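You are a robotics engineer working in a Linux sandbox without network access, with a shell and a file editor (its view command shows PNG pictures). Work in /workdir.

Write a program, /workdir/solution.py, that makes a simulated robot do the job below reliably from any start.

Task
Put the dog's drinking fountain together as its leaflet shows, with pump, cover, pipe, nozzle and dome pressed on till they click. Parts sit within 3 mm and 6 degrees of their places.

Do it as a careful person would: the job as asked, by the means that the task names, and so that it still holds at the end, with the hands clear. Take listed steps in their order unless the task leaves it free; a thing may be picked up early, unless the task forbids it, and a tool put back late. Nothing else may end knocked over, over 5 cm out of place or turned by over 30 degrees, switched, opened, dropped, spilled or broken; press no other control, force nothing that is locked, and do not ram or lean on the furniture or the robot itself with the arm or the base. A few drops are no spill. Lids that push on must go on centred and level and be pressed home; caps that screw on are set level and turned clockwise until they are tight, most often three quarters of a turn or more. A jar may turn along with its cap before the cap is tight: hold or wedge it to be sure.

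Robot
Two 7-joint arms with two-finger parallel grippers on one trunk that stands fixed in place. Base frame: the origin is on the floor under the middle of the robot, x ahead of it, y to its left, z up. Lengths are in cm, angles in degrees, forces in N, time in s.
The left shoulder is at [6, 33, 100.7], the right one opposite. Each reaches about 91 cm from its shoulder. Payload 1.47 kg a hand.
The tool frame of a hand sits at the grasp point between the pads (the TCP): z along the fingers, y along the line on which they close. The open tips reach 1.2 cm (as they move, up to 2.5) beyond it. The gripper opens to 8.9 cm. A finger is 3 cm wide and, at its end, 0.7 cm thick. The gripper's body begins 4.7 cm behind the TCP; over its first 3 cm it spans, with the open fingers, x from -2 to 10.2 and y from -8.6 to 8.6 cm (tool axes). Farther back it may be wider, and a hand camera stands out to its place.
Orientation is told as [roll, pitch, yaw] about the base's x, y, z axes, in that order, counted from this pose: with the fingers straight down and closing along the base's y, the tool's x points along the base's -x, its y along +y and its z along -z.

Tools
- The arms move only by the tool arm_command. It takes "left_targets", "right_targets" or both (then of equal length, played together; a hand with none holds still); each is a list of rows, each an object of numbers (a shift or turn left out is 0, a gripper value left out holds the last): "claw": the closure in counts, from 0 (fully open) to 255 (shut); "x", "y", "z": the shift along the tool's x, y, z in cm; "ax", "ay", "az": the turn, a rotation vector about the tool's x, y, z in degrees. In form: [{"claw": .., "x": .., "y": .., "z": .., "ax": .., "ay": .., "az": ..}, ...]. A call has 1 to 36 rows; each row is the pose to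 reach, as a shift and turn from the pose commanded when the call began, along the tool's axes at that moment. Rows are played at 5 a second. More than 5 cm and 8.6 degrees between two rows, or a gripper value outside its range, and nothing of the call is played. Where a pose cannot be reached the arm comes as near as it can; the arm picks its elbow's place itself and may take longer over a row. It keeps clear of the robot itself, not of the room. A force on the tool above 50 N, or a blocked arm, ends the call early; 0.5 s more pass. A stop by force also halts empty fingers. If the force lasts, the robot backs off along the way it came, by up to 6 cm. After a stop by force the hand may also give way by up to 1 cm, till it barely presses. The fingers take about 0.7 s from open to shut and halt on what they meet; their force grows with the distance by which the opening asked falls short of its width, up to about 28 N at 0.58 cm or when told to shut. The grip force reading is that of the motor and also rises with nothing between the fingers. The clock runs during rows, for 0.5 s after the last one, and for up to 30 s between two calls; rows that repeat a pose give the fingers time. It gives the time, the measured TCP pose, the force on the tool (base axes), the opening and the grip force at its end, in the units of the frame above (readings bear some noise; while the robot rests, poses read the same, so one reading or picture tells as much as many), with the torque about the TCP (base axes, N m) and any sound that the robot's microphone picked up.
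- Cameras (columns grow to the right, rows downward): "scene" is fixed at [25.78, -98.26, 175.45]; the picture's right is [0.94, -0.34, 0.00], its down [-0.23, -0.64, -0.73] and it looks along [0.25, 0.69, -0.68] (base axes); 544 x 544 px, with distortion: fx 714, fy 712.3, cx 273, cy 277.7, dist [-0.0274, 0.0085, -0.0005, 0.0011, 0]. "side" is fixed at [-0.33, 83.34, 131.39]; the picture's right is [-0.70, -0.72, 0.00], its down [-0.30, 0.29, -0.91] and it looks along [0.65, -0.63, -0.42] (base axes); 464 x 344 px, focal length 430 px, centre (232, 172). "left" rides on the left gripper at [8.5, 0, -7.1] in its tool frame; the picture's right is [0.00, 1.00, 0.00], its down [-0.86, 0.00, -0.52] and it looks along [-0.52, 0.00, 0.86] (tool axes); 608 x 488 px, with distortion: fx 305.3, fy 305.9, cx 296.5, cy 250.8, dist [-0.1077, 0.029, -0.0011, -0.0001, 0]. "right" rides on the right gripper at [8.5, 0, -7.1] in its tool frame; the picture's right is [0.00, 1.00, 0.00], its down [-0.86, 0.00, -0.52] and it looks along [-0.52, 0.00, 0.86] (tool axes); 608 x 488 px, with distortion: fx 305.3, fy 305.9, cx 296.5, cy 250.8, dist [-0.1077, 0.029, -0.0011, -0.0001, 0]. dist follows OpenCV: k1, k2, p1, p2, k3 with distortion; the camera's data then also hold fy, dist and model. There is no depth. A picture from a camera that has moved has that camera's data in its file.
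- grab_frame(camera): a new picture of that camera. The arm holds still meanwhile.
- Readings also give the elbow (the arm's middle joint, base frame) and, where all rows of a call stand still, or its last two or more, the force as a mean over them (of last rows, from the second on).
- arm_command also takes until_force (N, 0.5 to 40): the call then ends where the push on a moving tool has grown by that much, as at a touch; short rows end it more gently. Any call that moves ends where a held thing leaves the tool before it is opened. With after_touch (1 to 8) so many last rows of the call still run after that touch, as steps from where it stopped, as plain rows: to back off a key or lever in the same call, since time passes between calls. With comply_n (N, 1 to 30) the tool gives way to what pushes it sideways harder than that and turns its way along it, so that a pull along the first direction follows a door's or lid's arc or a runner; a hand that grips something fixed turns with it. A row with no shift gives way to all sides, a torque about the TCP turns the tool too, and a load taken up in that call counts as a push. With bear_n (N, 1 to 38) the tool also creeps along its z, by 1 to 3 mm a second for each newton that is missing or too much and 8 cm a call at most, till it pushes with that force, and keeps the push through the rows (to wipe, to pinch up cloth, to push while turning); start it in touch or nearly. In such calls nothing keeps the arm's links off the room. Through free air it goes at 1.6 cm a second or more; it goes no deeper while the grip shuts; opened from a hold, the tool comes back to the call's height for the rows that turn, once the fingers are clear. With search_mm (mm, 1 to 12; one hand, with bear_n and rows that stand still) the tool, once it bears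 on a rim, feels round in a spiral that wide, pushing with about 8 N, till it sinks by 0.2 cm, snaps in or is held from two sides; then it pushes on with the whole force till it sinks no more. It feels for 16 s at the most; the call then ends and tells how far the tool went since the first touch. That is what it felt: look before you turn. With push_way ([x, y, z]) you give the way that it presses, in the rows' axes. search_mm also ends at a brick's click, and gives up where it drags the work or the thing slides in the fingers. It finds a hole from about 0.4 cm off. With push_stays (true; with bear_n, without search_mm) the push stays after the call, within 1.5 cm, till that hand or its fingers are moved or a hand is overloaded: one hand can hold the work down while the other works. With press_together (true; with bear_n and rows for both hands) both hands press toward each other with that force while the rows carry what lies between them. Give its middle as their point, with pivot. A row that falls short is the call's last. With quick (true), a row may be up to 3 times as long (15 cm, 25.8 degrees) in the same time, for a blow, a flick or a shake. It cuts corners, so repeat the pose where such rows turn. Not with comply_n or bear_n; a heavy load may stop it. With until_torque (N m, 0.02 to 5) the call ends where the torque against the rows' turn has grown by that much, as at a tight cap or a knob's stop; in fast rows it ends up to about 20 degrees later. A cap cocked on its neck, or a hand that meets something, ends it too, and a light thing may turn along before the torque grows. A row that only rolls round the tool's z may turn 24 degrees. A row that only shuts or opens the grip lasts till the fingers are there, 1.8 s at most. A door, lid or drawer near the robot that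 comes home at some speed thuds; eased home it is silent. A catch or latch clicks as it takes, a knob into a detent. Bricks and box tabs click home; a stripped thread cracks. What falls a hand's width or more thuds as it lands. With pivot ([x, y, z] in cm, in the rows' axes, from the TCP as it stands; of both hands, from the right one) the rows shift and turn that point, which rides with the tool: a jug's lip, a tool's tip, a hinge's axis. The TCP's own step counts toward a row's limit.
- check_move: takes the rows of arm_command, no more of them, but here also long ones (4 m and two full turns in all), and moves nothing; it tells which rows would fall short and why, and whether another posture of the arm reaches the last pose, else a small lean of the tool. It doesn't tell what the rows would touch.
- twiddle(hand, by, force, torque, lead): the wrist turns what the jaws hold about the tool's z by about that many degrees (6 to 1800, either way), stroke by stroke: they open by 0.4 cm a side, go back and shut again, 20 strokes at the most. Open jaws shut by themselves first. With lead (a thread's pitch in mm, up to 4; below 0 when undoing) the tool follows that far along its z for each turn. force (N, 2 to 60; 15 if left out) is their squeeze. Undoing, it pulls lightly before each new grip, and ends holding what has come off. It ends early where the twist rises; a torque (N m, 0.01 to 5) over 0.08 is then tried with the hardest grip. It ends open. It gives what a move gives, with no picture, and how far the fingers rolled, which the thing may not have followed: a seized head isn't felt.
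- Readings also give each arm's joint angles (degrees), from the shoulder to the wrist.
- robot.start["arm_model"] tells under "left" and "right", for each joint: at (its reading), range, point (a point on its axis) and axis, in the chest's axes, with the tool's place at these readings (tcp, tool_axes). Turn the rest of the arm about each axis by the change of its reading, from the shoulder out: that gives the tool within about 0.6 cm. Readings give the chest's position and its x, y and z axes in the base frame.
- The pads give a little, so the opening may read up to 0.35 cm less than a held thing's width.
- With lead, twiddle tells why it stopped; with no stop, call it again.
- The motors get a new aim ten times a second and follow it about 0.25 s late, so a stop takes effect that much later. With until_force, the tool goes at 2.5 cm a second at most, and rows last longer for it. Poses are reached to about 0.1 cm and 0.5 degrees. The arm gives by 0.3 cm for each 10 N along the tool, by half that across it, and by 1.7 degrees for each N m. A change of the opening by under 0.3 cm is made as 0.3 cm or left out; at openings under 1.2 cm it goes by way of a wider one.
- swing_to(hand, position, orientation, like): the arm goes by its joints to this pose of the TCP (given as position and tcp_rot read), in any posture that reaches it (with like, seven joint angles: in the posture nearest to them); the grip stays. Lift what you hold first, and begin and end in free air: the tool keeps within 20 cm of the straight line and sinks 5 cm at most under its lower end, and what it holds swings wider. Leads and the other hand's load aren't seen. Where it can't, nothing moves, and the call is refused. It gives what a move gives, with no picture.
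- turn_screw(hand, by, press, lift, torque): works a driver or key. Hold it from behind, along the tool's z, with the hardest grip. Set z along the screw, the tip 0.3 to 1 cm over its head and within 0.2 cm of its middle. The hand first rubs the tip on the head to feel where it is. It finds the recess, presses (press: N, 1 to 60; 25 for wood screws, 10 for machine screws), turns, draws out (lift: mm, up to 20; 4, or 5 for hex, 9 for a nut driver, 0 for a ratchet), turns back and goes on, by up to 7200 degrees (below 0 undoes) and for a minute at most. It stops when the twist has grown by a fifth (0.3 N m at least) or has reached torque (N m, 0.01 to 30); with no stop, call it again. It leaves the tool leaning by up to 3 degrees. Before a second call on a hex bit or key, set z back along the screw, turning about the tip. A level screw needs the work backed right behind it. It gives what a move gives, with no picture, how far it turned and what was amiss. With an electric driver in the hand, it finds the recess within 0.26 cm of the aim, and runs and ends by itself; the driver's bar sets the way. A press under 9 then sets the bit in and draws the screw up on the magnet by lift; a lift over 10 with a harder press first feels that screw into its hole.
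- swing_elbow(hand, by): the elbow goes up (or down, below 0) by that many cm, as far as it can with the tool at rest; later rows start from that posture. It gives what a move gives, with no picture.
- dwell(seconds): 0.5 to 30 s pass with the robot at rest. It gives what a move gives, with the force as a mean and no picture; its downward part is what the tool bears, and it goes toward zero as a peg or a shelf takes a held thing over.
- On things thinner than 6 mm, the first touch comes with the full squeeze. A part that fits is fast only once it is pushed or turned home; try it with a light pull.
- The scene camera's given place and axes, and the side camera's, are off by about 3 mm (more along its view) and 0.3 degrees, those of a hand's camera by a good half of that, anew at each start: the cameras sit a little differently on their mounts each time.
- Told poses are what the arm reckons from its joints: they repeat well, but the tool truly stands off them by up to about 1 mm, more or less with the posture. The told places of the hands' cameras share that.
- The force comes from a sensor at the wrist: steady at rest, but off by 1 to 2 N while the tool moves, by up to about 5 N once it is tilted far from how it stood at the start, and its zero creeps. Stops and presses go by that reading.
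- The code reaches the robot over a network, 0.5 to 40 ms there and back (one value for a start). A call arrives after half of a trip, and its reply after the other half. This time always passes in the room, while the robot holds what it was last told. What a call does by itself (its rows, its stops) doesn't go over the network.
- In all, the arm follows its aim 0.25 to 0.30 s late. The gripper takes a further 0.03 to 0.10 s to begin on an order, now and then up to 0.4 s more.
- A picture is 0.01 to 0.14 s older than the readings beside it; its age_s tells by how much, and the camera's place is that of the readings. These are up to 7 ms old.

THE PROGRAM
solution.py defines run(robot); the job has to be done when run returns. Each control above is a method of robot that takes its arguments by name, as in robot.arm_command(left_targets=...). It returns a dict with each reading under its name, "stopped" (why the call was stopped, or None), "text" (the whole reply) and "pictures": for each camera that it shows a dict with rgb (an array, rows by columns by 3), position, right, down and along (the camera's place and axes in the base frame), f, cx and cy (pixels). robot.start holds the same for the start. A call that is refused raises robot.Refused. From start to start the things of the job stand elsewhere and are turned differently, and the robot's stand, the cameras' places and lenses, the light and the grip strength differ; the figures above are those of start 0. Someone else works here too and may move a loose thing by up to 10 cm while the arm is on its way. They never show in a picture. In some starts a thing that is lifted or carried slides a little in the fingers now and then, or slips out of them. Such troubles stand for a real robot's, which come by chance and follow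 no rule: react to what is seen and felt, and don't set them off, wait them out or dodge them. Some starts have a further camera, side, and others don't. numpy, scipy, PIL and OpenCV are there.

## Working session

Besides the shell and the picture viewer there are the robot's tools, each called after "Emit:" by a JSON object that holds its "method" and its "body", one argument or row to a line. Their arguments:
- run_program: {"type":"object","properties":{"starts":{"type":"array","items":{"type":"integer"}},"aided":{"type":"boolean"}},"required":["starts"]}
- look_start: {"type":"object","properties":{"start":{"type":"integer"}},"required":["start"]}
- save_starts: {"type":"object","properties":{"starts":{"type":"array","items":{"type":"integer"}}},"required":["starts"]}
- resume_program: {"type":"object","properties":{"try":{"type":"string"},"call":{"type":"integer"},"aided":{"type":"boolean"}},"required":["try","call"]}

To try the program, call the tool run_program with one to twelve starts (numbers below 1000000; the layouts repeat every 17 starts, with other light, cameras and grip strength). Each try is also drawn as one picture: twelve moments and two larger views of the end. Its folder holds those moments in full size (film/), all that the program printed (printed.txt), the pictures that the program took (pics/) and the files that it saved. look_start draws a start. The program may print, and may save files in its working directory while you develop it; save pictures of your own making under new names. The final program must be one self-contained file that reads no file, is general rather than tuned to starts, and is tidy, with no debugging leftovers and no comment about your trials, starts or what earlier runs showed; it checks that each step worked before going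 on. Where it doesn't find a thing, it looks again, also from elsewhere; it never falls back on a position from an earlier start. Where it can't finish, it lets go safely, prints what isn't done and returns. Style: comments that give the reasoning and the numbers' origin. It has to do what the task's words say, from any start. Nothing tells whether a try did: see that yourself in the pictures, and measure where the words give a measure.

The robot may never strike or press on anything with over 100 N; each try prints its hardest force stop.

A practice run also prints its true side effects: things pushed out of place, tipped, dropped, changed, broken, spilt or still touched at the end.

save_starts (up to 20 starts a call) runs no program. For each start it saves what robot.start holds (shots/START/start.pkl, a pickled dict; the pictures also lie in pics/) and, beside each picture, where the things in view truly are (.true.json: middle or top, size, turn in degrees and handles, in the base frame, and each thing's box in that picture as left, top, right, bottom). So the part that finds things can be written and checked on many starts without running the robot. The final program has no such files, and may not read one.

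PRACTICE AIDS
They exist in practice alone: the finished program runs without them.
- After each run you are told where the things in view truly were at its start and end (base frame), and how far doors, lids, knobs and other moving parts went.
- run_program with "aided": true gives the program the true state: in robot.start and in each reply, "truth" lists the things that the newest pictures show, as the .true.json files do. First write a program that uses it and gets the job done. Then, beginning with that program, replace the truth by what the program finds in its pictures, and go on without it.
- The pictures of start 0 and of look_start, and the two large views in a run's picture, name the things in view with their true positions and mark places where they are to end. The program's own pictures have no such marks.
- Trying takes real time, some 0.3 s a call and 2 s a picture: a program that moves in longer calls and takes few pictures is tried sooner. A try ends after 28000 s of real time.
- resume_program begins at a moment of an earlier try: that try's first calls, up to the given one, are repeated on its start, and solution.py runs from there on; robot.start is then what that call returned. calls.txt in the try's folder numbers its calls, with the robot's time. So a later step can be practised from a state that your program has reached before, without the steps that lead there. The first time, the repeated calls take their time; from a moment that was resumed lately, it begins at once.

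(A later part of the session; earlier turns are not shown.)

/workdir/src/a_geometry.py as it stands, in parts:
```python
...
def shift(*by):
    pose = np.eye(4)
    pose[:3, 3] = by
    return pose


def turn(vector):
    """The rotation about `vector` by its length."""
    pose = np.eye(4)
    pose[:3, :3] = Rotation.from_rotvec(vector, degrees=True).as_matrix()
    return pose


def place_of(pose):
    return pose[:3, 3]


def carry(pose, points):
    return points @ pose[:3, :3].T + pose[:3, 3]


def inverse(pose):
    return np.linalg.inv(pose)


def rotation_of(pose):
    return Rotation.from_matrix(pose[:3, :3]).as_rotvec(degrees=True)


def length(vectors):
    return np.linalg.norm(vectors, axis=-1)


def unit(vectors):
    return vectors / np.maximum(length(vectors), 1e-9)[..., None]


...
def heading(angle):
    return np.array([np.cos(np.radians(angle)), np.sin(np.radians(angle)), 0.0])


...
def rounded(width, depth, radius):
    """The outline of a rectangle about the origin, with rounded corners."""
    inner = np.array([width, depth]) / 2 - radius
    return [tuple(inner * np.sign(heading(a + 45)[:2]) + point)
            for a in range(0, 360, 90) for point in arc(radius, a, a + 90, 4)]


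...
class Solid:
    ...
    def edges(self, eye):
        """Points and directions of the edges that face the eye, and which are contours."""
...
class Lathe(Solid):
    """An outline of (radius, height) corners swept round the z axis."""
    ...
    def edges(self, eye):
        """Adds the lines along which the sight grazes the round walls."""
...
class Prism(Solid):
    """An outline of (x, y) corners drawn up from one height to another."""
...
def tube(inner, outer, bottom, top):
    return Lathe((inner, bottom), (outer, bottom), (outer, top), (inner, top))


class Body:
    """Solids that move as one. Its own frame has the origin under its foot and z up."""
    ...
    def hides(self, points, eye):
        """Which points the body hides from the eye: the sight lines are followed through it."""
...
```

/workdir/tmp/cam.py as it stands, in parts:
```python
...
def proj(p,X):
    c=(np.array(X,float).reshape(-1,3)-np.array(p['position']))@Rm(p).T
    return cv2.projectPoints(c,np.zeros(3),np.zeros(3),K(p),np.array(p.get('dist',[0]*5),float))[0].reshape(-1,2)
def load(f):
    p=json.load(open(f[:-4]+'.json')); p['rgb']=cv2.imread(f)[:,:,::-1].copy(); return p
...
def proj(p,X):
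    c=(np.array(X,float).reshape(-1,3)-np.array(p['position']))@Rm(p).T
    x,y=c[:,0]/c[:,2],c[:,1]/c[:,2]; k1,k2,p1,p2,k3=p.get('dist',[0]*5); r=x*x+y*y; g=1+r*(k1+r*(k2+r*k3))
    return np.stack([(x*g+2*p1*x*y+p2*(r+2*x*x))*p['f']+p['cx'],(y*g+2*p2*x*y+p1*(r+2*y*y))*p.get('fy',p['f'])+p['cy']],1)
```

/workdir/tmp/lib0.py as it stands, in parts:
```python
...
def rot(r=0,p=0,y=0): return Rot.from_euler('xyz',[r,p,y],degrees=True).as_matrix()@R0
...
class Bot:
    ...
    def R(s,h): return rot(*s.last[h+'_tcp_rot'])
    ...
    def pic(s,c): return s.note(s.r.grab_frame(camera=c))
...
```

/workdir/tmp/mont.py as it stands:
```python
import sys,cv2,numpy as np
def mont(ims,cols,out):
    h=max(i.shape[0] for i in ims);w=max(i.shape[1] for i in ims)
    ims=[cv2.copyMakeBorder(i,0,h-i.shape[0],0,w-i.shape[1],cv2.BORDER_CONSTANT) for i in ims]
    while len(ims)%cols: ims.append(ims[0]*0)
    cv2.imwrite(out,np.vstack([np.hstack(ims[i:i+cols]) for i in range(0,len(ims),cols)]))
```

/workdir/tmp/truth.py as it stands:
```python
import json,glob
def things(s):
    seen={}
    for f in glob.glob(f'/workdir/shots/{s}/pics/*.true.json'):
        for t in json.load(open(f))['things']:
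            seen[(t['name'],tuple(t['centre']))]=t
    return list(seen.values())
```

View /workdir/tmp/o.png

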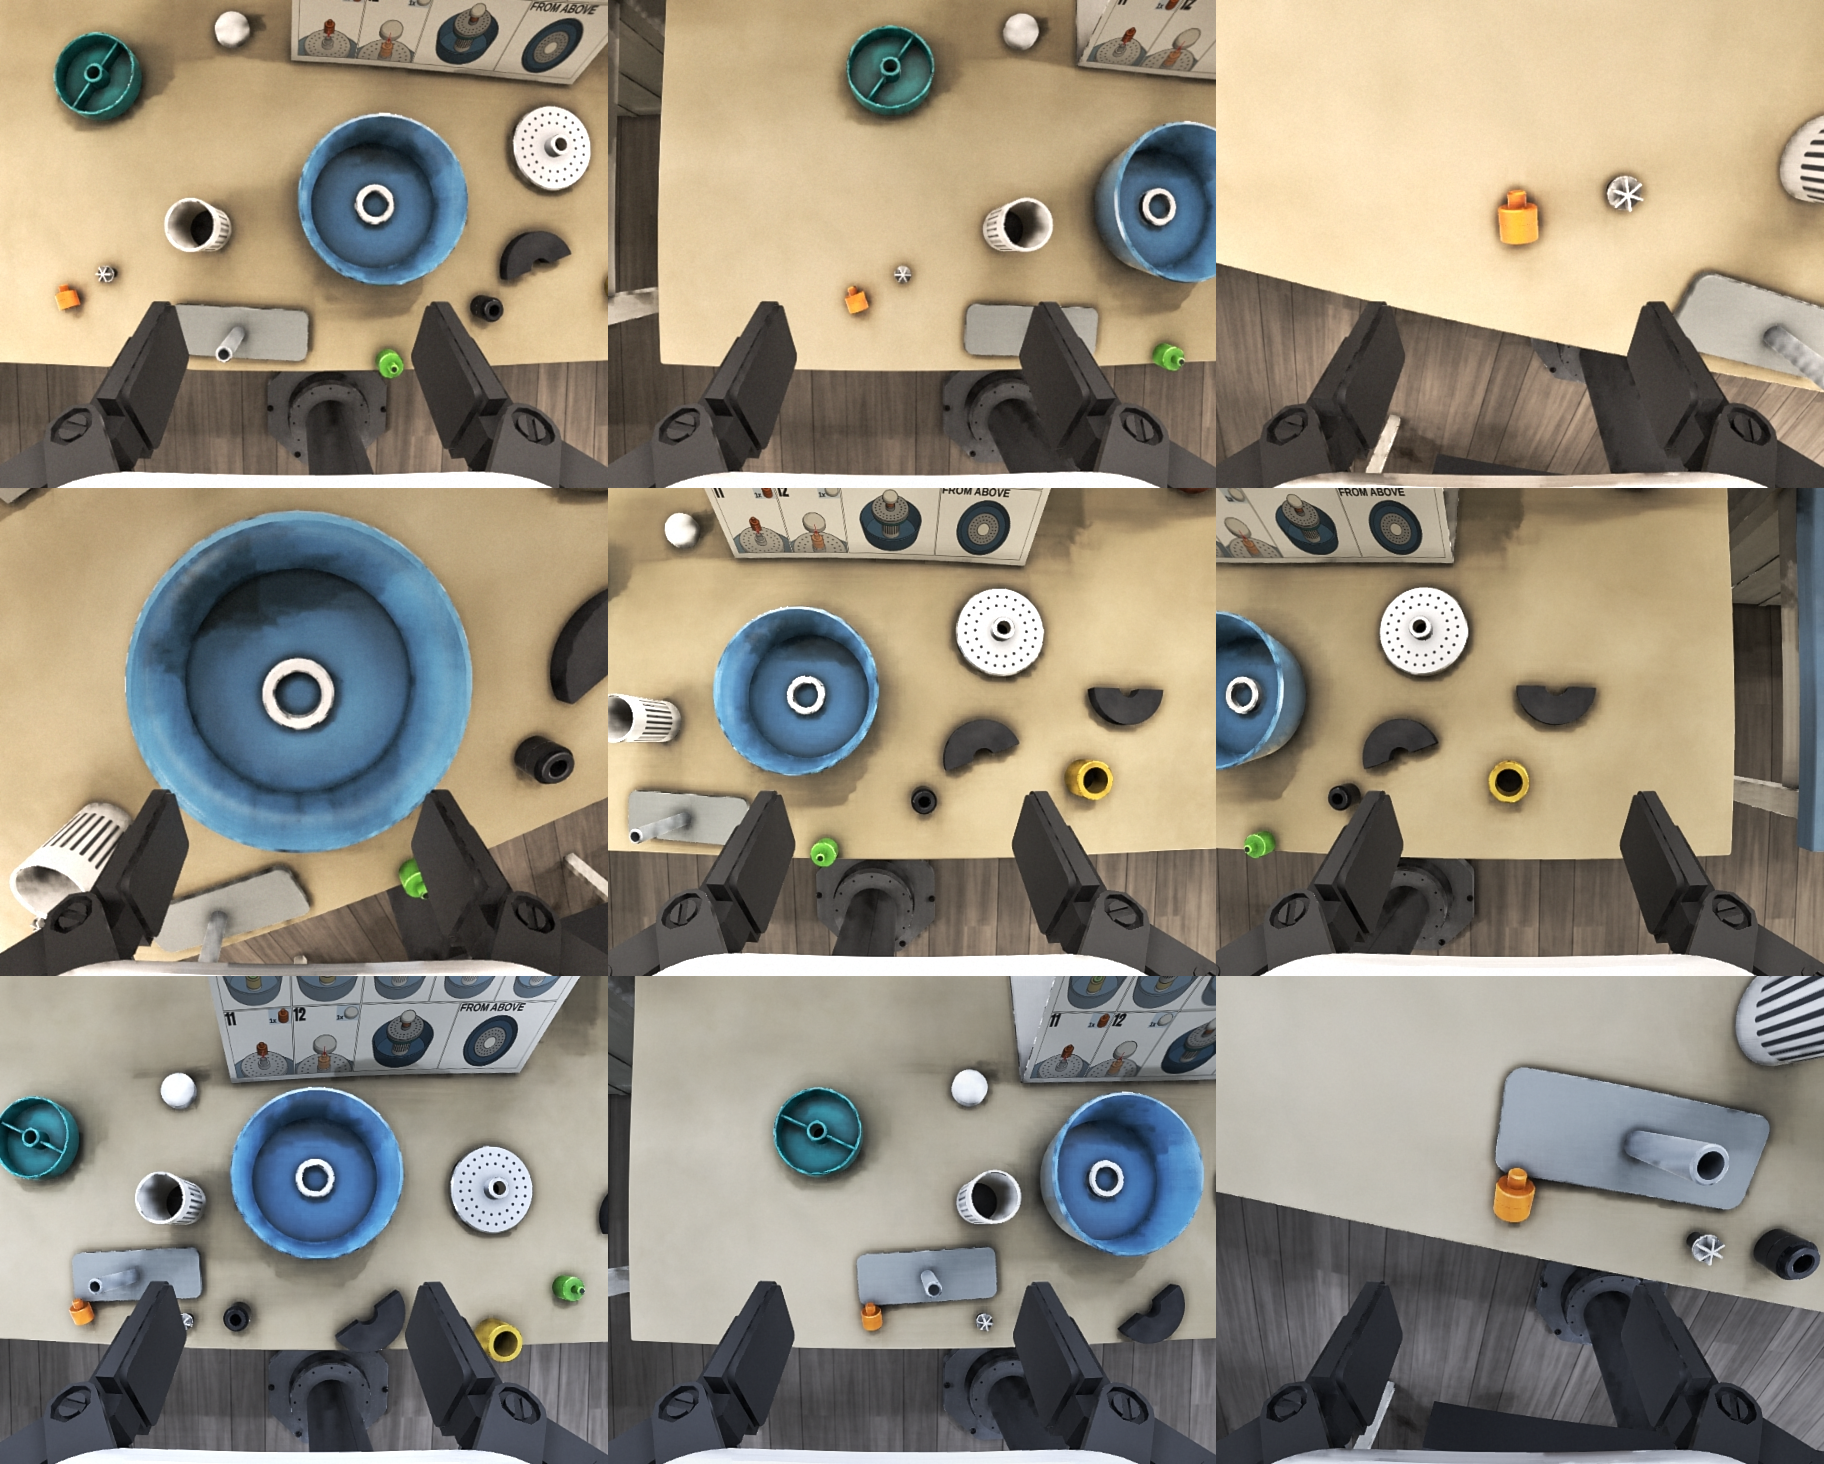

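```bash
cd /workdir; sed -n '/^def run/,$p' runs/006_start0/solution.py; ls runs/006_start0/pics | grep png | tr '\n' ' '; cut -c1-150 runs/006_start0/printed.txt | tail -22; cat runs/006_start0/pics/$(ls runs/006_start0/pics | grep json | tail -1) | head -c 600
```

```text
def run(robot):
    b=Bot(robot)
    for h in ('left','right'):
        b.move(h,[45,30 if h=='left' else -30,105])
        b.flip(h)
    h,g='right','left'
    p=np.array([58,0,92.])
    b.move(g,[48,30,112],pose(0,0))
    b.move(h,[50,-12,98],pose(40,45))
    for roll,ws in ((0,(3.4,8.9)),(-90,(3.4,)),):
        Rs=pose(0+60,90,roll)
        b.move(h,p,Rs)
        for w in ws:
            b.grip(h,claw(w))
            b.look(g,p-Rs[:,2]*3,30,pose(-90,31))
            b.say(h,'HELD')
    b.look(g,p,16,pose(-90,31)); b.say(h,'HELD')
000_left.png 000_right.png 000_scene.png 000_side.png 015_left.png 019_left.png 024_left.png 026_left.png left -> [ 45.  30. 105.] at [44.96, 30.0, 105.05] [-0.1, 0.0, 0.0] F [-0.1, -0.2, -0.2] T [0.02, -0.01, 0.0] w 8.88 0.2 q [70.1, -31.7, -51.5, 119.6, 
left -> [ 44.96  30.   105.05] at [44.97, 30.05, 104.98] [0.1, -0.1, 89.9] F [-0.2, 0.1, -0.2] T [-0.01, -0.02, 0.0] w 8.88 0.1 q [49.8, -22.6, -37.8,
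left -> [ 44.96  30.   105.05] at [44.99, 29.9, 105.09] [0.1, 0.0, 175.8] F [-0.2, 0.5, -0.1] T [-0.08, -0.03, 0.0] w 8.88 0.1 q [34.7, -19.3, -25.7, 
right -> [ 45. -30. 105.] at [44.99, -30.05, 104.97] [0.0, 0.1, 0.0] F [-0.1, 0.2, 0.0] T [-0.03, -0.01, 0.0] w 8.88 0.1 q [50.7, -22.8, -38.6, 120.3,
right -> [ 44.99 -30.05 104.97] at [45.04, -29.96, 104.96] [0.0, 0.0, -89.9] F [0.0, 0.2, -0.1] T [-0.02, 0.0, 0.0] w 8.88 0.1 q [33.9, -19.1, -25.1, 
right -> [ 44.99 -30.05 104.97] at [45.0, -30.05, 105.02] [0.1, 0.0, -175.8] F [0.1, -0.2, -0.2] T [0.02, 0.01, -0.01] w 8.88 0.0 q [22.0, -17.8, -15.
left -> [ 48.  30. 112.] at [48.01, 30.04, 111.98] [0.1, 0.3, 179.8] F [0.3, 0.4, 0.3] T [-0.05, 0.04, 0.01] w 8.88 0.0 q [34.1, -11.9, -26.2, 103.1, 
right -> [ 50. -12.  98.] at [50.07, -12.09, 97.96] [0.0, 45.3, -140.2] F [0.5, 0.1, -0.1] T [-0.05, 0.02, -0.02] w 8.88 0.1 q [62.9, -19.7, -36.8, 15
right -> [58.  0. 92.] at [57.98, 0.03, 92.11] [-5.5, 89.7, -125.6] F [-0.1, 1.1, 0.0] T [0.0, -0.03, -0.15] w 8.88 0.0 q [133.1, -95.2, -105.4, 131.3
right grip 157.1022727272727 at [57.96, 0.03, 92.02] [-3.6, 89.7, -123.7] F [0.0, 1.0, 0.2] T [-0.01, -0.02, -0.13] w 3.39 0.1 q [133.1, -95.3, -105.5
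left -> [ 56.5    0.9  111.54] at [56.74, 0.92, 111.39] [0.2, 31.0, 90.4] F [-0.3, 1.0, -0.5] T [-0.17, -0.06, 0.02] w 8.88 0.1 q [43.5, 14.8, -26.0, 
right HELD at [57.96, 0.03, 92.03] [-1.2, 89.7, -121.3] F [-0.2, 1.1, 0.2] T [-0.01, -0.01, -0.15] w 3.39 0.1 q [133.1, -95.3, -105.5, 131.3, -29.5, -
right grip 0.8522727272727091 at [57.96, 0.03, 92.02] [-3.8, 89.7, -123.9] F [-0.2, 1.0, 0.1] T [-0.01, -0.02, -0.15] w 8.88 0.1 q [133.1, -95.3, -105
left -> [ 56.5    0.9  111.54] at [56.52, 0.94, 111.62] [0.2, 30.9, 90.4] F [-0.6, 0.4, -0.8] T [-0.13, -0.08, 0.04] w 8.88 0.1 q [43.7, 14.4, -25.9, 
right HELD at [57.97, 0.02, 92.02] [-4.0, 89.7, -124.1] F [-0.1, 0.9, 0.1] T [-0.01, -0.02, -0.13] w 8.88 0.0 q [133.1, -95.3, -105.5, 131.3, -29.5, -
right -> [58.  0. 92.] at [58.05, 0.06, 91.99] [-90.4, 0.0, 150.2] F [-0.2, 0.9, 0.3] T [-0.02, 0.0, -0.14] w 8.88 0.1 q [130.2, -109.4, -92.5, 132.9,
right grip 157.1022727272727 at [58.07, 0.05, 91.98] [-90.3, 0.0, 150.2] F [-0.3, 1.0, 0.5] T [-0.04, 0.01, -0.16] w 3.36 0.2 q [130.2, -109.3, -92.6,
left -> [ 56.5    0.9  111.54] at [56.49, 0.85, 111.6] [-0.4, 31.1, 89.6] F [-0.4, 0.7, -0.7] T [-0.16, -0.05, 0.02] w 8.88 0.1 q [43.7, 14.2, -25.7, 
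right HELD at [58.06, 0.06, 91.99] [-90.4, 0.0, 150.2] F [-0.2, 0.9, 0.4] T [-0.03, 0.0, -0.15] w 3.36 0.0 q [130.2, -109.3, -92.6, 132.9, 9.2, -24.1,
left -> [58.    3.56 97.54] at [58.0, 3.57, 97.53] [0.3, 30.9, 89.8] F [-0.6, 0.3, -0.6] T [-0.09, -0.09, 0.05] w 8.88 0.0 q [40.2, 18.1, -23.1, 99.5,
right HELD at [58.06, 0.06, 91.99] [-90.4, 0.0, 150.2] F [-0.3, 0.9, 0.4] T [-0.03, 0.01, -0.15] w 3.36 0.0 q [130.2, -109.3, -92.6, 132.9, 9.2, -24.2
{"position": [58.05, 0.03, 107.97], "right": [-1.0, 0.0063, 0.0022], "down": [0.0063, 1.0, 0.0037], "along": [-0.0021, 0.0037, -1.0], "f": 305.3, "cx": 296.5, "cy": 250.8, "fy": 305.9, "dist": [-0.1077, 0.029, -0.0011, -0.0001, 0], "model": "radial", "age_s": 0.117}
```

```bash
cd /workdir; cat > tmp/m3.py <<'E'
import sys,cv2,numpy as np
sys.path.insert(0,'tmp')
from cam import *; from lib0 import rot; from mont import mont
ims=[]
for f,P,r,ax in (('015',[57.96,.03,92.03],(-1.2,89.7,-121.3),1),('019',[57.97,.02,92.02],(-4,89.7,-124.1),1),('024',[58.06,.06,91.99],(-90.4,0,150.2),0)):
    p=load(f'runs/006_start0/pics/{f}_left.png'); R=rot(*r)
    a,z=np.meshgrid(np.arange(-12,12,.04),np.arange(-19,4,.04))
    L=np.zeros(a.shape+(3,)); L[...,ax]=a; L[...,2]=z
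    uv=proj(p,L.reshape(-1,3)@R.T+P).astype(np.float32).reshape(*a.shape,2)
    im=cv2.remap(p['rgb'][:,:,::-1],uv[...,0],uv[...,1],cv2.INTER_CUBIC); im=(255*(im/255.)**.6).astype(np.uint8)
    for k in range(-12,12,2): cv2.line(im,((k+12)*25,0),((k+12)*25,600),(0,0,255) if k==0 else (0,200,200),1); cv2.putText(im,str(k),((k+12)*25,570),0,.4,(0,0,255))
    for k in range(-18,4,2): cv2.line(im,(0,(k+19)*25),(600,(k+19)*25),(0,0,255) if k==0 else (0,200,200),1); cv2.putText(im,str(k),(0,(k+19)*25),0,.4,(0,0,255))
    ims.append(im)
mont(ims,3,'tmp/o.png')
E
python tmp/m3.py
```

```text
(no output)
```

View /workdir/tmp/o.png

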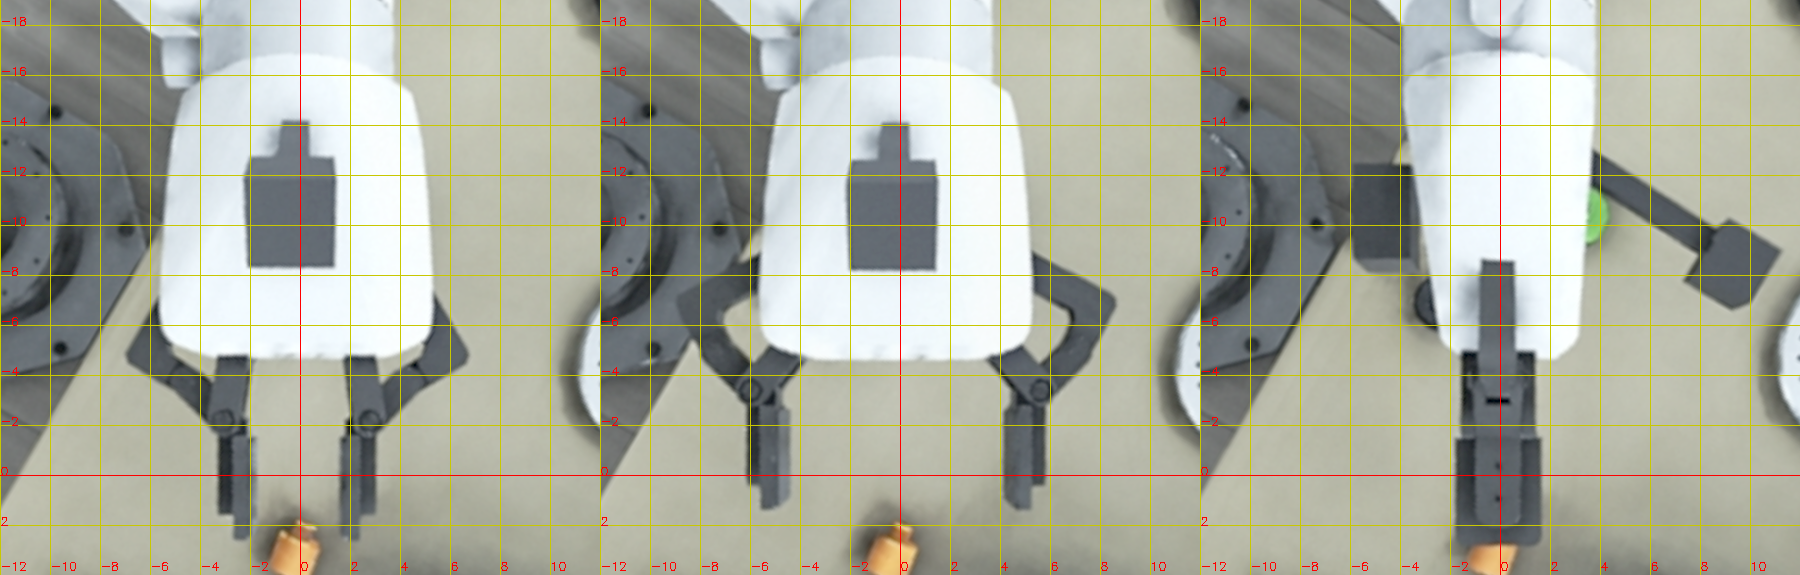

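```bash
cd /workdir; cat > src/b_parts.py <<'E'


# ---------------------------------------------------------------------------------------------
# The fountain's parts. All sizes are those of the product, as measured on the parts themselves.
# ---------------------------------------------------------------------------------------------

@dataclass(frozen=True, eq=False)
class Kind:
    name: str
    colour: str
    body: Body
    seat: float = 0.0       # height of its foot over the basin's foot when it is in place
    wall: tuple = ()        # the round wall that the fingers take: radius, lowest and highest usable height
    entry: float = 0.0      # how far it travels along what guides it before it is home
    clicks: bool = False
    repeat: int = 0         # it looks the same after this turn about its axis; 0 for round things
    reversible: bool = False
    rolls: bool = False     # it can come to rest on its side


def bar(first, last, width, angle, bottom, top):
    """A thin upright wall along a radius."""
    along, across = heading(angle)[:2], heading(angle + 90)[:2] * width / 2
    return Prism([first * along - across, last * along - across, last * along + across, first * along + across],
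                 bottom, top)


BASIN = Kind("basin", "blue", Body(
    Lathe((0, 0), (9.0, 0), (10.35, 6.3), (9.9, 6.3), (8.6, 0.6), (0, 0.6)), tube(1.75, 2.6, 0.6, 1.6)))
STAND = Kind("peg stand", "pale", Body(Prism(rounded(19, 7, 1.0), 0, 0.8)), repeat=180)
PUMP = Kind("pump", "black", Body(
    Lathe((0, 0), (1.7, 0), (1.7, 2.5), (1.4, 2.5), (1.4, 3.2), (0.78, 3.2), (0.78, 1.5), (0, 1.5))),
    seat=0.6, wall=(1.7, 1.2, 2.5), entry=1.0, clicks=True, rolls=True)
IMPELLER = Kind("impeller", "pale", Body(
    Lathe((0, 0), (0.7, 0), (0.7, 1.7), (1.1, 1.7), (1.1, 1.9), (0, 1.9)),
    *(bar(0.15, 1.1, 0.15, angle, 1.9, 2.5) for angle in range(0, 360, 60))),
    seat=2.2, wall=(1.1, 1.2, 2.5), entry=1.6, repeat=60, rolls=True)
COVER = Kind("pump cover", "green", Body(
    Lathe((1.45, 0), (1.7, 0), (1.7, 2.0), (0.6, 2.0), (0.6, 3.2), (0.36, 3.2), (0.36, 1.7), (1.45, 1.7))),
    seat=3.2, wall=(1.7, 0.4, 2.0), entry=0.6, clicks=True, rolls=True)
FOAM = Kind("foam sleeve", "yellow", Body(tube(1.75, 2.6, 0, 3.4)),
            seat=1.6, wall=(2.6, 1.0, 3.4), entry=3.6, reversible=True, rolls=True)
PIPE = Kind("riser pipe", "pale", Body(tube(0.6, 0.9, 0, 8.6)),
            seat=5.2, wall=(0.9, 5.6, 8.6), entry=1.2, clicks=True, reversible=True, rolls=True)
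TOWER = Kind("slotted tower", "pale", Body(tube(2.7, 3.0, 0, 8.0)),
             seat=0.6, wall=(3.0, 5.8, 8.0), entry=4.4, reversible=True, rolls=True)
HOLDER = Kind("filter holder", "teal", Body(
    Lathe((0.95, 0.8), (2.3, 0.8), (2.3, 0), (2.6, 0), (2.6, 0.8), (5.8, 0.8), (5.8, 3.0), (5.52, 3.0),
          (5.52, 1.1), (1.33, 1.1), (1.33, 3.0), (0.95, 3.0)),
    bar(1.3, 5.55, 0.3, 0, 1.1, 2.6), bar(1.3, 5.55, 0.3, 180, 1.1, 2.6)),
    seat=7.8, wall=(1.33, 1.5, 3.0), entry=5.2, repeat=180)
FILTER = Kind("charcoal filter", "black", Body(
    Prism(arc(5.4, 3.2, 176.8, 19) + arc(1.6, 169.2, 10.8, 7), 0, 1.7)),
    seat=8.9, entry=1.9, repeat=360, reversible=True)
PLATE = Kind("steel plate", "pale", Body(
    Lathe((0.95, 0.8), (5.9, 0.8), (5.9, 0), (6.2, 0), (6.2, 1.1), (1.5, 1.1), (1.5, 2.4), (0.95, 2.4))),
    seat=10.0, wall=(1.5, 1.3, 2.4), entry=3.0)
NOZZLE = Kind("nozzle", "orange", Body(
    Lathe((0.93, 0), (1.3, 0), (1.3, 2.2), (0.6, 2.2), (0.6, 3.2), (0.3, 3.2), (0.3, 1.2), (0.93, 1.2))),
    seat=12.6, wall=(1.3, 0.3, 2.2), entry=1.2, clicks=True, rolls=True)
DOME = Kind("dome", "pale", Body(
    Lathe((0.63, 0), (2.4, 0), (2.4, 1.0), (2.25, 1.4), (1.8, 1.75), (1.0, 2.0), (0, 2.1), (0, 1.1), (0.63, 1.1))),
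    seat=14.8, wall=(2.4, 0.25, 1.1), entry=1.0, clicks=True)

# The leaflet's steps 2 to 12; step 1 is the basin, which already stands on the table.
ORDER = (PUMP, IMPELLER, COVER, FOAM, PIPE, TOWER, HOLDER, FILTER, FILTER, PLATE, NOZZLE, DOME)


@dataclass(eq=False)
class Thing:
    kind: Kind
    pose: np.ndarray
    score: float = 0.0

    @property
    def middle(self):
        return carry(self.pose, self.kind.body.middle)

    @property
    def axis(self):
        return self.pose[:3, 2]


# ---------------------------------------------------------------------------------------------
# The hand, in its tool frame; outlines as measured on the gripper.
# ---------------------------------------------------------------------------------------------

WIDEST = 8.88
PAD_WIDTH, PAD_LENGTH, PAD_CORNER = 3.1, 4.0, 0.5
PAD = Body(Prism(np.array(rounded(PAD_WIDTH, PAD_LENGTH, PAD_CORNER)) - [0, PAD_LENGTH / 2], 0, 0.7))
LINKS = Body(Prism([(0.7, -0.9), (0.7, -4.2), (1.35, -4.2), (1.35, -0.9)], -0.95, 0.95),
             Prism([(0.2, -4.0), (0.0, -5.5), (0.2, -7.2), (1.7, -7.2), (1.7, -4.0)], -1.5, 1.5),
             Prism([(1.6, -4.2), (1.6, -7.2), (4.2, -9.0), (5.1, -7.2)], -0.8, 0.8))
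PALM = Body(Prism([(-2.0, -4.7), (-3.8, -14), (-3.8, -17), (3.8, -17), (3.2, -5.3), (2.5, -4.7)], -5.4, 5.4),
            Prism([(-5.8, -8.1), (-5.8, -12.5), (-3, -12.5), (-3, -8.1)], -1.9, 1.9))
CAMERA = Body(Prism([(9.3, -6.6), (7.4, -7.8), (3.6, -12), (3.6, -13), (9.2, -10.3), (11.2, -8.9)], -1.5, 1.5))


def tip_of(opening):
    """How far the fingertips reach beyond the TCP: the fingers swing on links."""
    return float(np.interp(opening, [0, 0.8, 1.9, 3.7, 5.4, 7.2, 8.9], [2.4, 2.47, 2.5, 2.43, 2.18, 1.79, 1.2]))


def hand_bodies(opening):
    """The hand's bodies with their poses: first the two pads, last the camera."""
    fingers = [turn(Z * angle) @ shift(0, -opening / 2, tip_of(opening)) @ turn(X * 90) for angle in (0, 180)]
    return ([(PAD, pose) for pose in fingers] + [(LINKS, pose @ turn(Y * -90)) for pose in fingers]
            + [(PALM, turn(X * 90)), (CAMERA, turn(X * 90))])
E
cat > src/c_vision.py <<'E'


# ---------------------------------------------------------------------------------------------
# Pictures, and the fitting of a known shape to their edges.
# ---------------------------------------------------------------------------------------------

class Picture:
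    """A hand camera's picture. `mount` corrects the camera's told place, in the tool frame."""

    def __init__(self, data, tool, opening, mount):
        self.tool = tool
        self.rgb = data["rgb"].astype(np.float32)
        self.eye = np.array(data["position"]) + tool[:3, :3] @ mount
        self.axes = np.array([data["right"], data["down"], data["along"]])
        self.focal = np.array([data["f"], data.get("fy", data["f"])])
        self.centre = np.array([data["cx"], data["cy"]])
        self.distortion = np.array(data.get("dist", np.zeros(5)), float)
        self.size = np.array(self.rgb.shape[1::-1])
        self.hand = [(body, tool @ pose) for body, pose in hand_bodies(opening)[:-1]]
        self.open_view = self.view_past_hand()
        # The square root evens out the edges of black and of white parts.
        self.tones = cv2.GaussianBlur(np.sqrt(self.rgb + 4), (0, 0), 0.6)
        self.fields = {}

    def project(self, points):
        seen = (points - self.eye) @ self.axes.T
        # Points far outside the view are kept outside it, where the lens model would fold them back.
        x, y = np.moveaxis(np.clip(seen[..., :2] / np.maximum(seen[..., 2:], 0.1), -1.6, 1.6), -1, 0)
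        k1, k2, p1, p2, k3 = self.distortion
        r = x * x + y * y
        gain = 1 + r * (k1 + r * (k2 + r * k3))
        return np.stack([x * gain + 2 * p1 * x * y + p2 * (r + 2 * x * x),
                         y * gain + 2 * p2 * x * y + p1 * (r + 2 * y * y)], -1) * self.focal + self.centre

    def at_height(self, pixels, height):
        """Where the sight lines of pixels come down to a height."""
        lens = np.array([[self.focal[0], 0, self.centre[0]], [0, self.focal[1], self.centre[1]], [0, 0, 1]])
        flat = cv2.undistortPoints(np.array(pixels, float).reshape(-1, 1, 2), lens, self.distortion)[:, 0]
        ways = np.c_[flat, np.ones(len(flat))] @ self.axes
        return self.eye + ways * (height - self.eye[2]) / np.minimum(ways[:, 2:], -0.05)

    @staticmethod
    def sample(image, pixels):
        grid = pixels.reshape(len(pixels), -1, 2).astype(np.float32)
        return cv2.remap(image, grid, None, cv2.INTER_LINEAR).reshape(pixels.shape[:-1] + image.shape[2:])

    def view_past_hand(self):
        view = np.ones(self.size[::-1], np.uint8)
        for body, pose in self.hand:
            for solid in body.solids:
                points = carry(pose, solid.ridges[:, 0])
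                ahead = points[(points - self.eye) @ self.axes[2] > 2]
                if len(ahead):
                    cv2.fillConvexPoly(view, cv2.convexHull(self.project(ahead).astype(np.int32)), 0)
        return cv2.erode(view, np.ones((11, 11), np.uint8)).astype(np.float32)

    def shows(self, points, others=()):
        """Which points lie in the frame and are hidden neither by the hand nor by other bodies."""
        pixels = self.project(points)
        shown = ((pixels > 3) & (pixels < self.size - 4)).all(1)
        near_hand = self.sample(self.open_view, pixels) < 0.5
        for bodies, doubtful in ((self.hand, near_hand), (others, True)):
            for body, pose in bodies:
                chosen, back = shown & doubtful, inverse(pose)
                shown[chosen] = ~body.hides(carry(back, points[chosen]), carry(back, self.eye))
        return shown

    def edge_field(self, blur):
        """Edge strength (0 to 1) times the doubled edge direction, so that mere texture averages out."""
        if blur not in self.fields:
            du, dv = (cv2.Sobel(self.tones, -1, *order) / 8 for order in ((1, 0), (0, 1)))
            doubled = np.dstack([(du * du - dv * dv).sum(2), (2 * du * dv).sum(2)])
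            strength = np.sqrt(length(doubled))
            # 0.35 a pixel is about three times the grain.
            doubled *= (1 / (strength * (strength + 0.35) + 1e-6))[..., None]
            self.fields[blur] = cv2.GaussianBlur(doubled, (0, 0), blur)
        return self.fields[blur]


class Sight:
    """The edges of a body at a pose that one picture can show."""

    def __init__(self, picture, body, pose, others=()):
        self.picture = picture
        points, directions, contour = body.edges(carry(inverse(pose), picture.eye))
        in_sight = ~body.hides(points, carry(inverse(pose), picture.eye))
        shown = in_sight.copy()
        shown[in_sight] = picture.shows(carry(pose, points[in_sight]), others)
        self.share = shown.sum() / max(in_sight.sum(), 1)
        self.points, self.directions = points[shown], directions[shown]
        # A crease between two lit faces of one colour may show faintly or not at all.
        self.weights = np.where(contour[shown], 1.0, 0.5)

    def placed(self, pose):
        """The points, and for each the step in space that is one pixel across its edge."""
        points = carry(pose, self.points)
        ways = points - self.picture.eye
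        across = unit(np.cross(self.directions @ pose[:3, :3].T, ways))
        pixels = self.picture.project(points)
        normals = (self.picture.project(points + 0.01 * across) - pixels) / 0.01
        return points, across / length(normals)[:, None], pixels, unit(normals)

    def match(self, pose, shifts, blur):
        """For each shift of the body, how well the picture's edges run along its edges."""
        if len(self.points) == 0:
            return np.zeros(len(shifts))
        points, _, _, (u, v) = (*self.placed(pose)[:3], self.placed(pose)[3].T)
        pixels = self.picture.project(points + shifts[:, None])
        found = self.picture.sample(self.picture.edge_field(blur), pixels)
        return (found * np.stack([u * u - v * v, 2 * u * v], 1)).sum(2) @ self.weights / self.weights.sum()

    def misses(self, pose, span):
        """For each point: how many pixels across lies the picture's edge, and how clear is it."""
        points, steps, pixels, normals = self.placed(pose)
        offsets = np.arange(-span - 1, span + 1.1, 0.5)
        tones = self.picture.sample(self.picture.tones, pixels[:, None] + offsets[:, None] * normals[:, None])
        slopes, offsets = length(tones[:, 2:] - tones[:, :-2]), offsets[1:-1]
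        peaks = (slopes[:, 1:-1] >= slopes[:, :-2]) & (slopes[:, 1:-1] > slopes[:, 2:])
        best = 1 + np.argmax(peaks * np.sqrt(slopes[:, 1:-1]) * np.exp(-(offsets[1:-1] / span) ** 2), 1)
        rows = np.arange(len(best))
        before, peak, after = (slopes[rows, best + k] for k in (-1, 0, 1))
        misses = offsets[best] + np.clip(0.25 * (after - before) / np.maximum(2 * peak - before - after, 1e-6), -1, 1)
        return points, steps, misses, self.weights * peaks[rows, best - 1] * peak ** 2 / (peak ** 2 + 0.5 ** 2)


def refine(body, pose, pictures, freedom, others=(), spans=(5, 3, 2), axes=np.eye(3)):
    """Moves a pose till the body's edges lie on those of the pictures (Gauss-Newton).

    `freedom` is how far it is expected to be off: three shifts and three turns about `axes`.
    """
    moved = np.zeros(6)
    stiffness = 1 / np.maximum(freedom, 1e-3) ** 2
    for span in spans:
        sights = [Sight(picture, body, pose, others) for picture in pictures]
        for _ in range(4):
            middle = carry(pose, body.middle)
            normal, pull = np.diag(stiffness), -stiffness * moved
            for sight in sights:
                if len(sight.points) < 8:
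                    continue
                points, steps, misses, weights = sight.misses(pose, span)
                rates = steps / (steps * steps).sum(1, keepdims=True)
                rates = np.c_[rates @ axes, np.radians(np.cross(points - middle, rates)) @ axes]
                # Neighbouring points err alike: a picture counts as 100 measurements of 1 pixel each.
                weights *= 100 / len(points) / (1 + (2 * misses / span) ** 2) ** 2
                normal += rates.T * weights @ rates
                pull += rates.T * weights @ misses
            step = np.linalg.solve(normal, pull)
            moved += step
            pose = shift(*(middle + axes @ step[:3])) @ turn(axes @ step[3:]) @ shift(*-middle) @ pose
    return pose
E
cat > tmp/dev.py <<'E'
import sys,glob,pickle,json,cv2,numpy as np
sys.path.insert(0,'/workdir/tmp')
from mont import mont
from truth import things
import cam
exec(''.join(open(f).read() for f in sorted(glob.glob('/workdir/src/[a-y]_*.py'))))
NAME={'fountain basin':BASIN,'peg stand':STAND,'pump':PUMP,'impeller':IMPELLER,'pump cover':COVER,'foam sleeve':FOAM,'riser pipe':PIPE,'slotted tower':TOWER,'filter holder':HOLDER,'charcoal filter':FILTER,'steel drinking plate':PLATE,'nozzle':NOZZLE,'splash dome':DOME}
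def true_pose(t):
    k=NAME[t['name']]; c=np.array(t['centre'],float)
    if t['tilt']>3: R=turn(Z*t['yaw'])@turn(Y*t['tilt'])
    else: R=turn(Z*t['yaw'])
    m=k.body.middle.copy()
    if k is STAND: m[2]=1.9
    P=shift(*c)@R@shift(*-m)
    if t['tilt']<=3: P[2,3]=t['foot_top_z'][0]
    return P
def tool_of(p):
    A=np.array([p['right'],p['down'],p['along']]); L=np.array([[0,1,0],[-.855,0,-.519],[-.519,0,.855]])
    R=Rotation.from_matrix(A.T@L).as_matrix(); T=np.eye(4); T[:3,:3]=R; T[:3,3]=np.array(p['position'])-R@[8.5,0,-7.1]; return T
def fpic(f,w=8.88,mount=np.zeros(3)):
    p=cam.load(f); return Picture(p,tool_of(p),w,mount)
def spic(d,mount=np.zeros(3)):
    T=np.eye(4); T[:3,:3]=d['R']; T[:3,3]=d['P']; return Picture(d['pic'],T,d['w'],mount)
def draw(pic,items,k=1,crop=None,others=(),gamma=1):
    im=cv2.resize((255*(pic.rgb[:,:,::-1]/255)**gamma).astype(np.uint8),None,fx=k,fy=k,interpolation=cv2.INTER_CUBIC)
    for body,pose in items:
        s=Sight(pic,body,pose,others)
        for (u,v),w in zip(pic.project(carry(pose,s.points)),s.weights):
            cv2.circle(im,(int((u+.5)*k*16-8),int((v+.5)*k*16-8)),12,(0,0,255) if w==1 else (255,0,255),-1,cv2.LINE_AA,4)
    if crop is not None:
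        c,r=crop; u,v=((pic.project(c)+.5)*k).astype(int); im=cv2.copyMakeBorder(im,r,r,r,r,cv2.BORDER_CONSTANT); u=min(max(u,0),im.shape[1]-2*r); v=min(max(v,0),im.shape[0]-2*r); im=im[v:v+2*r,u:u+2*r].copy()
    return im
np.set_printoptions(precision=2,suppress=True,linewidth=170)
E
cat > tmp/t1.py <<'E'
from dev import *
import time
pairs={'pump':('056_right','059_right'),'pump cover':('064_right','067_right'),'charcoal filter':('072_right','075_right'),'foam sleeve':('080_right','083_right'),'steel drinking plate':('088_right','091_right'),'nozzle':('098_left','101_left'),'slotted tower':('106_left','109_left'),'riser pipe':('113_left','117_left'),'impeller':('121_left','125_left'),'splash dome':('129_left','132_left'),'filter holder':('137_left','140_left'),'fountain basin':('145_left','148_left')}
ims=[]
for n,fs in pairs.items():
    t=[t for t in things(0) if t['name']==n][0]; k=NAME[n]; P0=true_pose(t)
    ps=[fpic(f'runs/004_start0/pics/{f}.png') for f in fs]; t0=time.time()
    P=refine(k.body,P0,ps,np.array([1,1,.5,.1,.1,20 if k.repeat or k.rolls else 0]),spans=(8,5,3,2))
    print(n,place_of(P)-place_of(P0),rotation_of(P@inverse(P0)),[Sight(p,k.body,P).match(P,np.zeros((1,3)),1.0).round(2) for p in ps],round(time.time()-t0,2))
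    z=max(1,min(4,int(7.5/k.body.reach)))
    ims+=[draw(p,[(k.body,P)],z,(carry(P,k.body.middle),150),gamma=.6 if k.colour=='black' else 1) for p in ps]
mont(ims,6,'tmp/o.png')
E
python tmp/t1.py
```

```text
pump [ 0.22 -0.02 -0.05] [-0.02  0.    6.38] [array([0.62]), array([0.63])] 0.06
pump cover [ 0.23 -0.1  -0.04] [-0.01  0.   -1.42] [array([0.72]), array([0.65])] 0.06
charcoal filter [ 0.12 -0.21 -0.25] [ 0.    0.02 -0.47] [array([0.45]), array([0.57])] 0.06
foam sleeve [ 0.18 -0.14 -0.19] [ 0.03 -0.   -2.72] [array([0.64]), array([0.63])] 0.06
steel drinking plate [ 0.12 -0.14 -0.48] [-0.01 -0.    0.  ] [array([0.72]), array([0.57])] 0.07
nozzle [ 0.08 -0.1   0.1 ] [ 0.   -0.    0.01] [array([0.63]), array([0.61])] 0.05
slotted tower [ 0.02 -0.12  0.04] [-0.05 -0.1  -9.92] [array([0.7]), array([0.6])] 0.06
riser pipe [ 0.13 -0.01  0.1 ] [-0.03 -0.11  0.2 ] [array([0.7]), array([0.63])] 0.06
impeller [ 0.08 -0.06  0.12] [ 0.   -0.01 -0.31] [array([0.33]), array([0.34])] 0.07
splash dome [ 0.1  -0.05  0.17] [ 0.   -0.01  0.  ] [array([0.83]), array([0.78])] 0.05
filter holder [ 0.18 -0.12 -0.05] [ 0.01 -0.03  0.04] [array([0.74]), array([0.66])] 0.09
fountain basin [ 0.06 -0.06 -0.09] [-0.    0.02 -0.  ] [array([0.64]), array([0.6])] 0.12
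```

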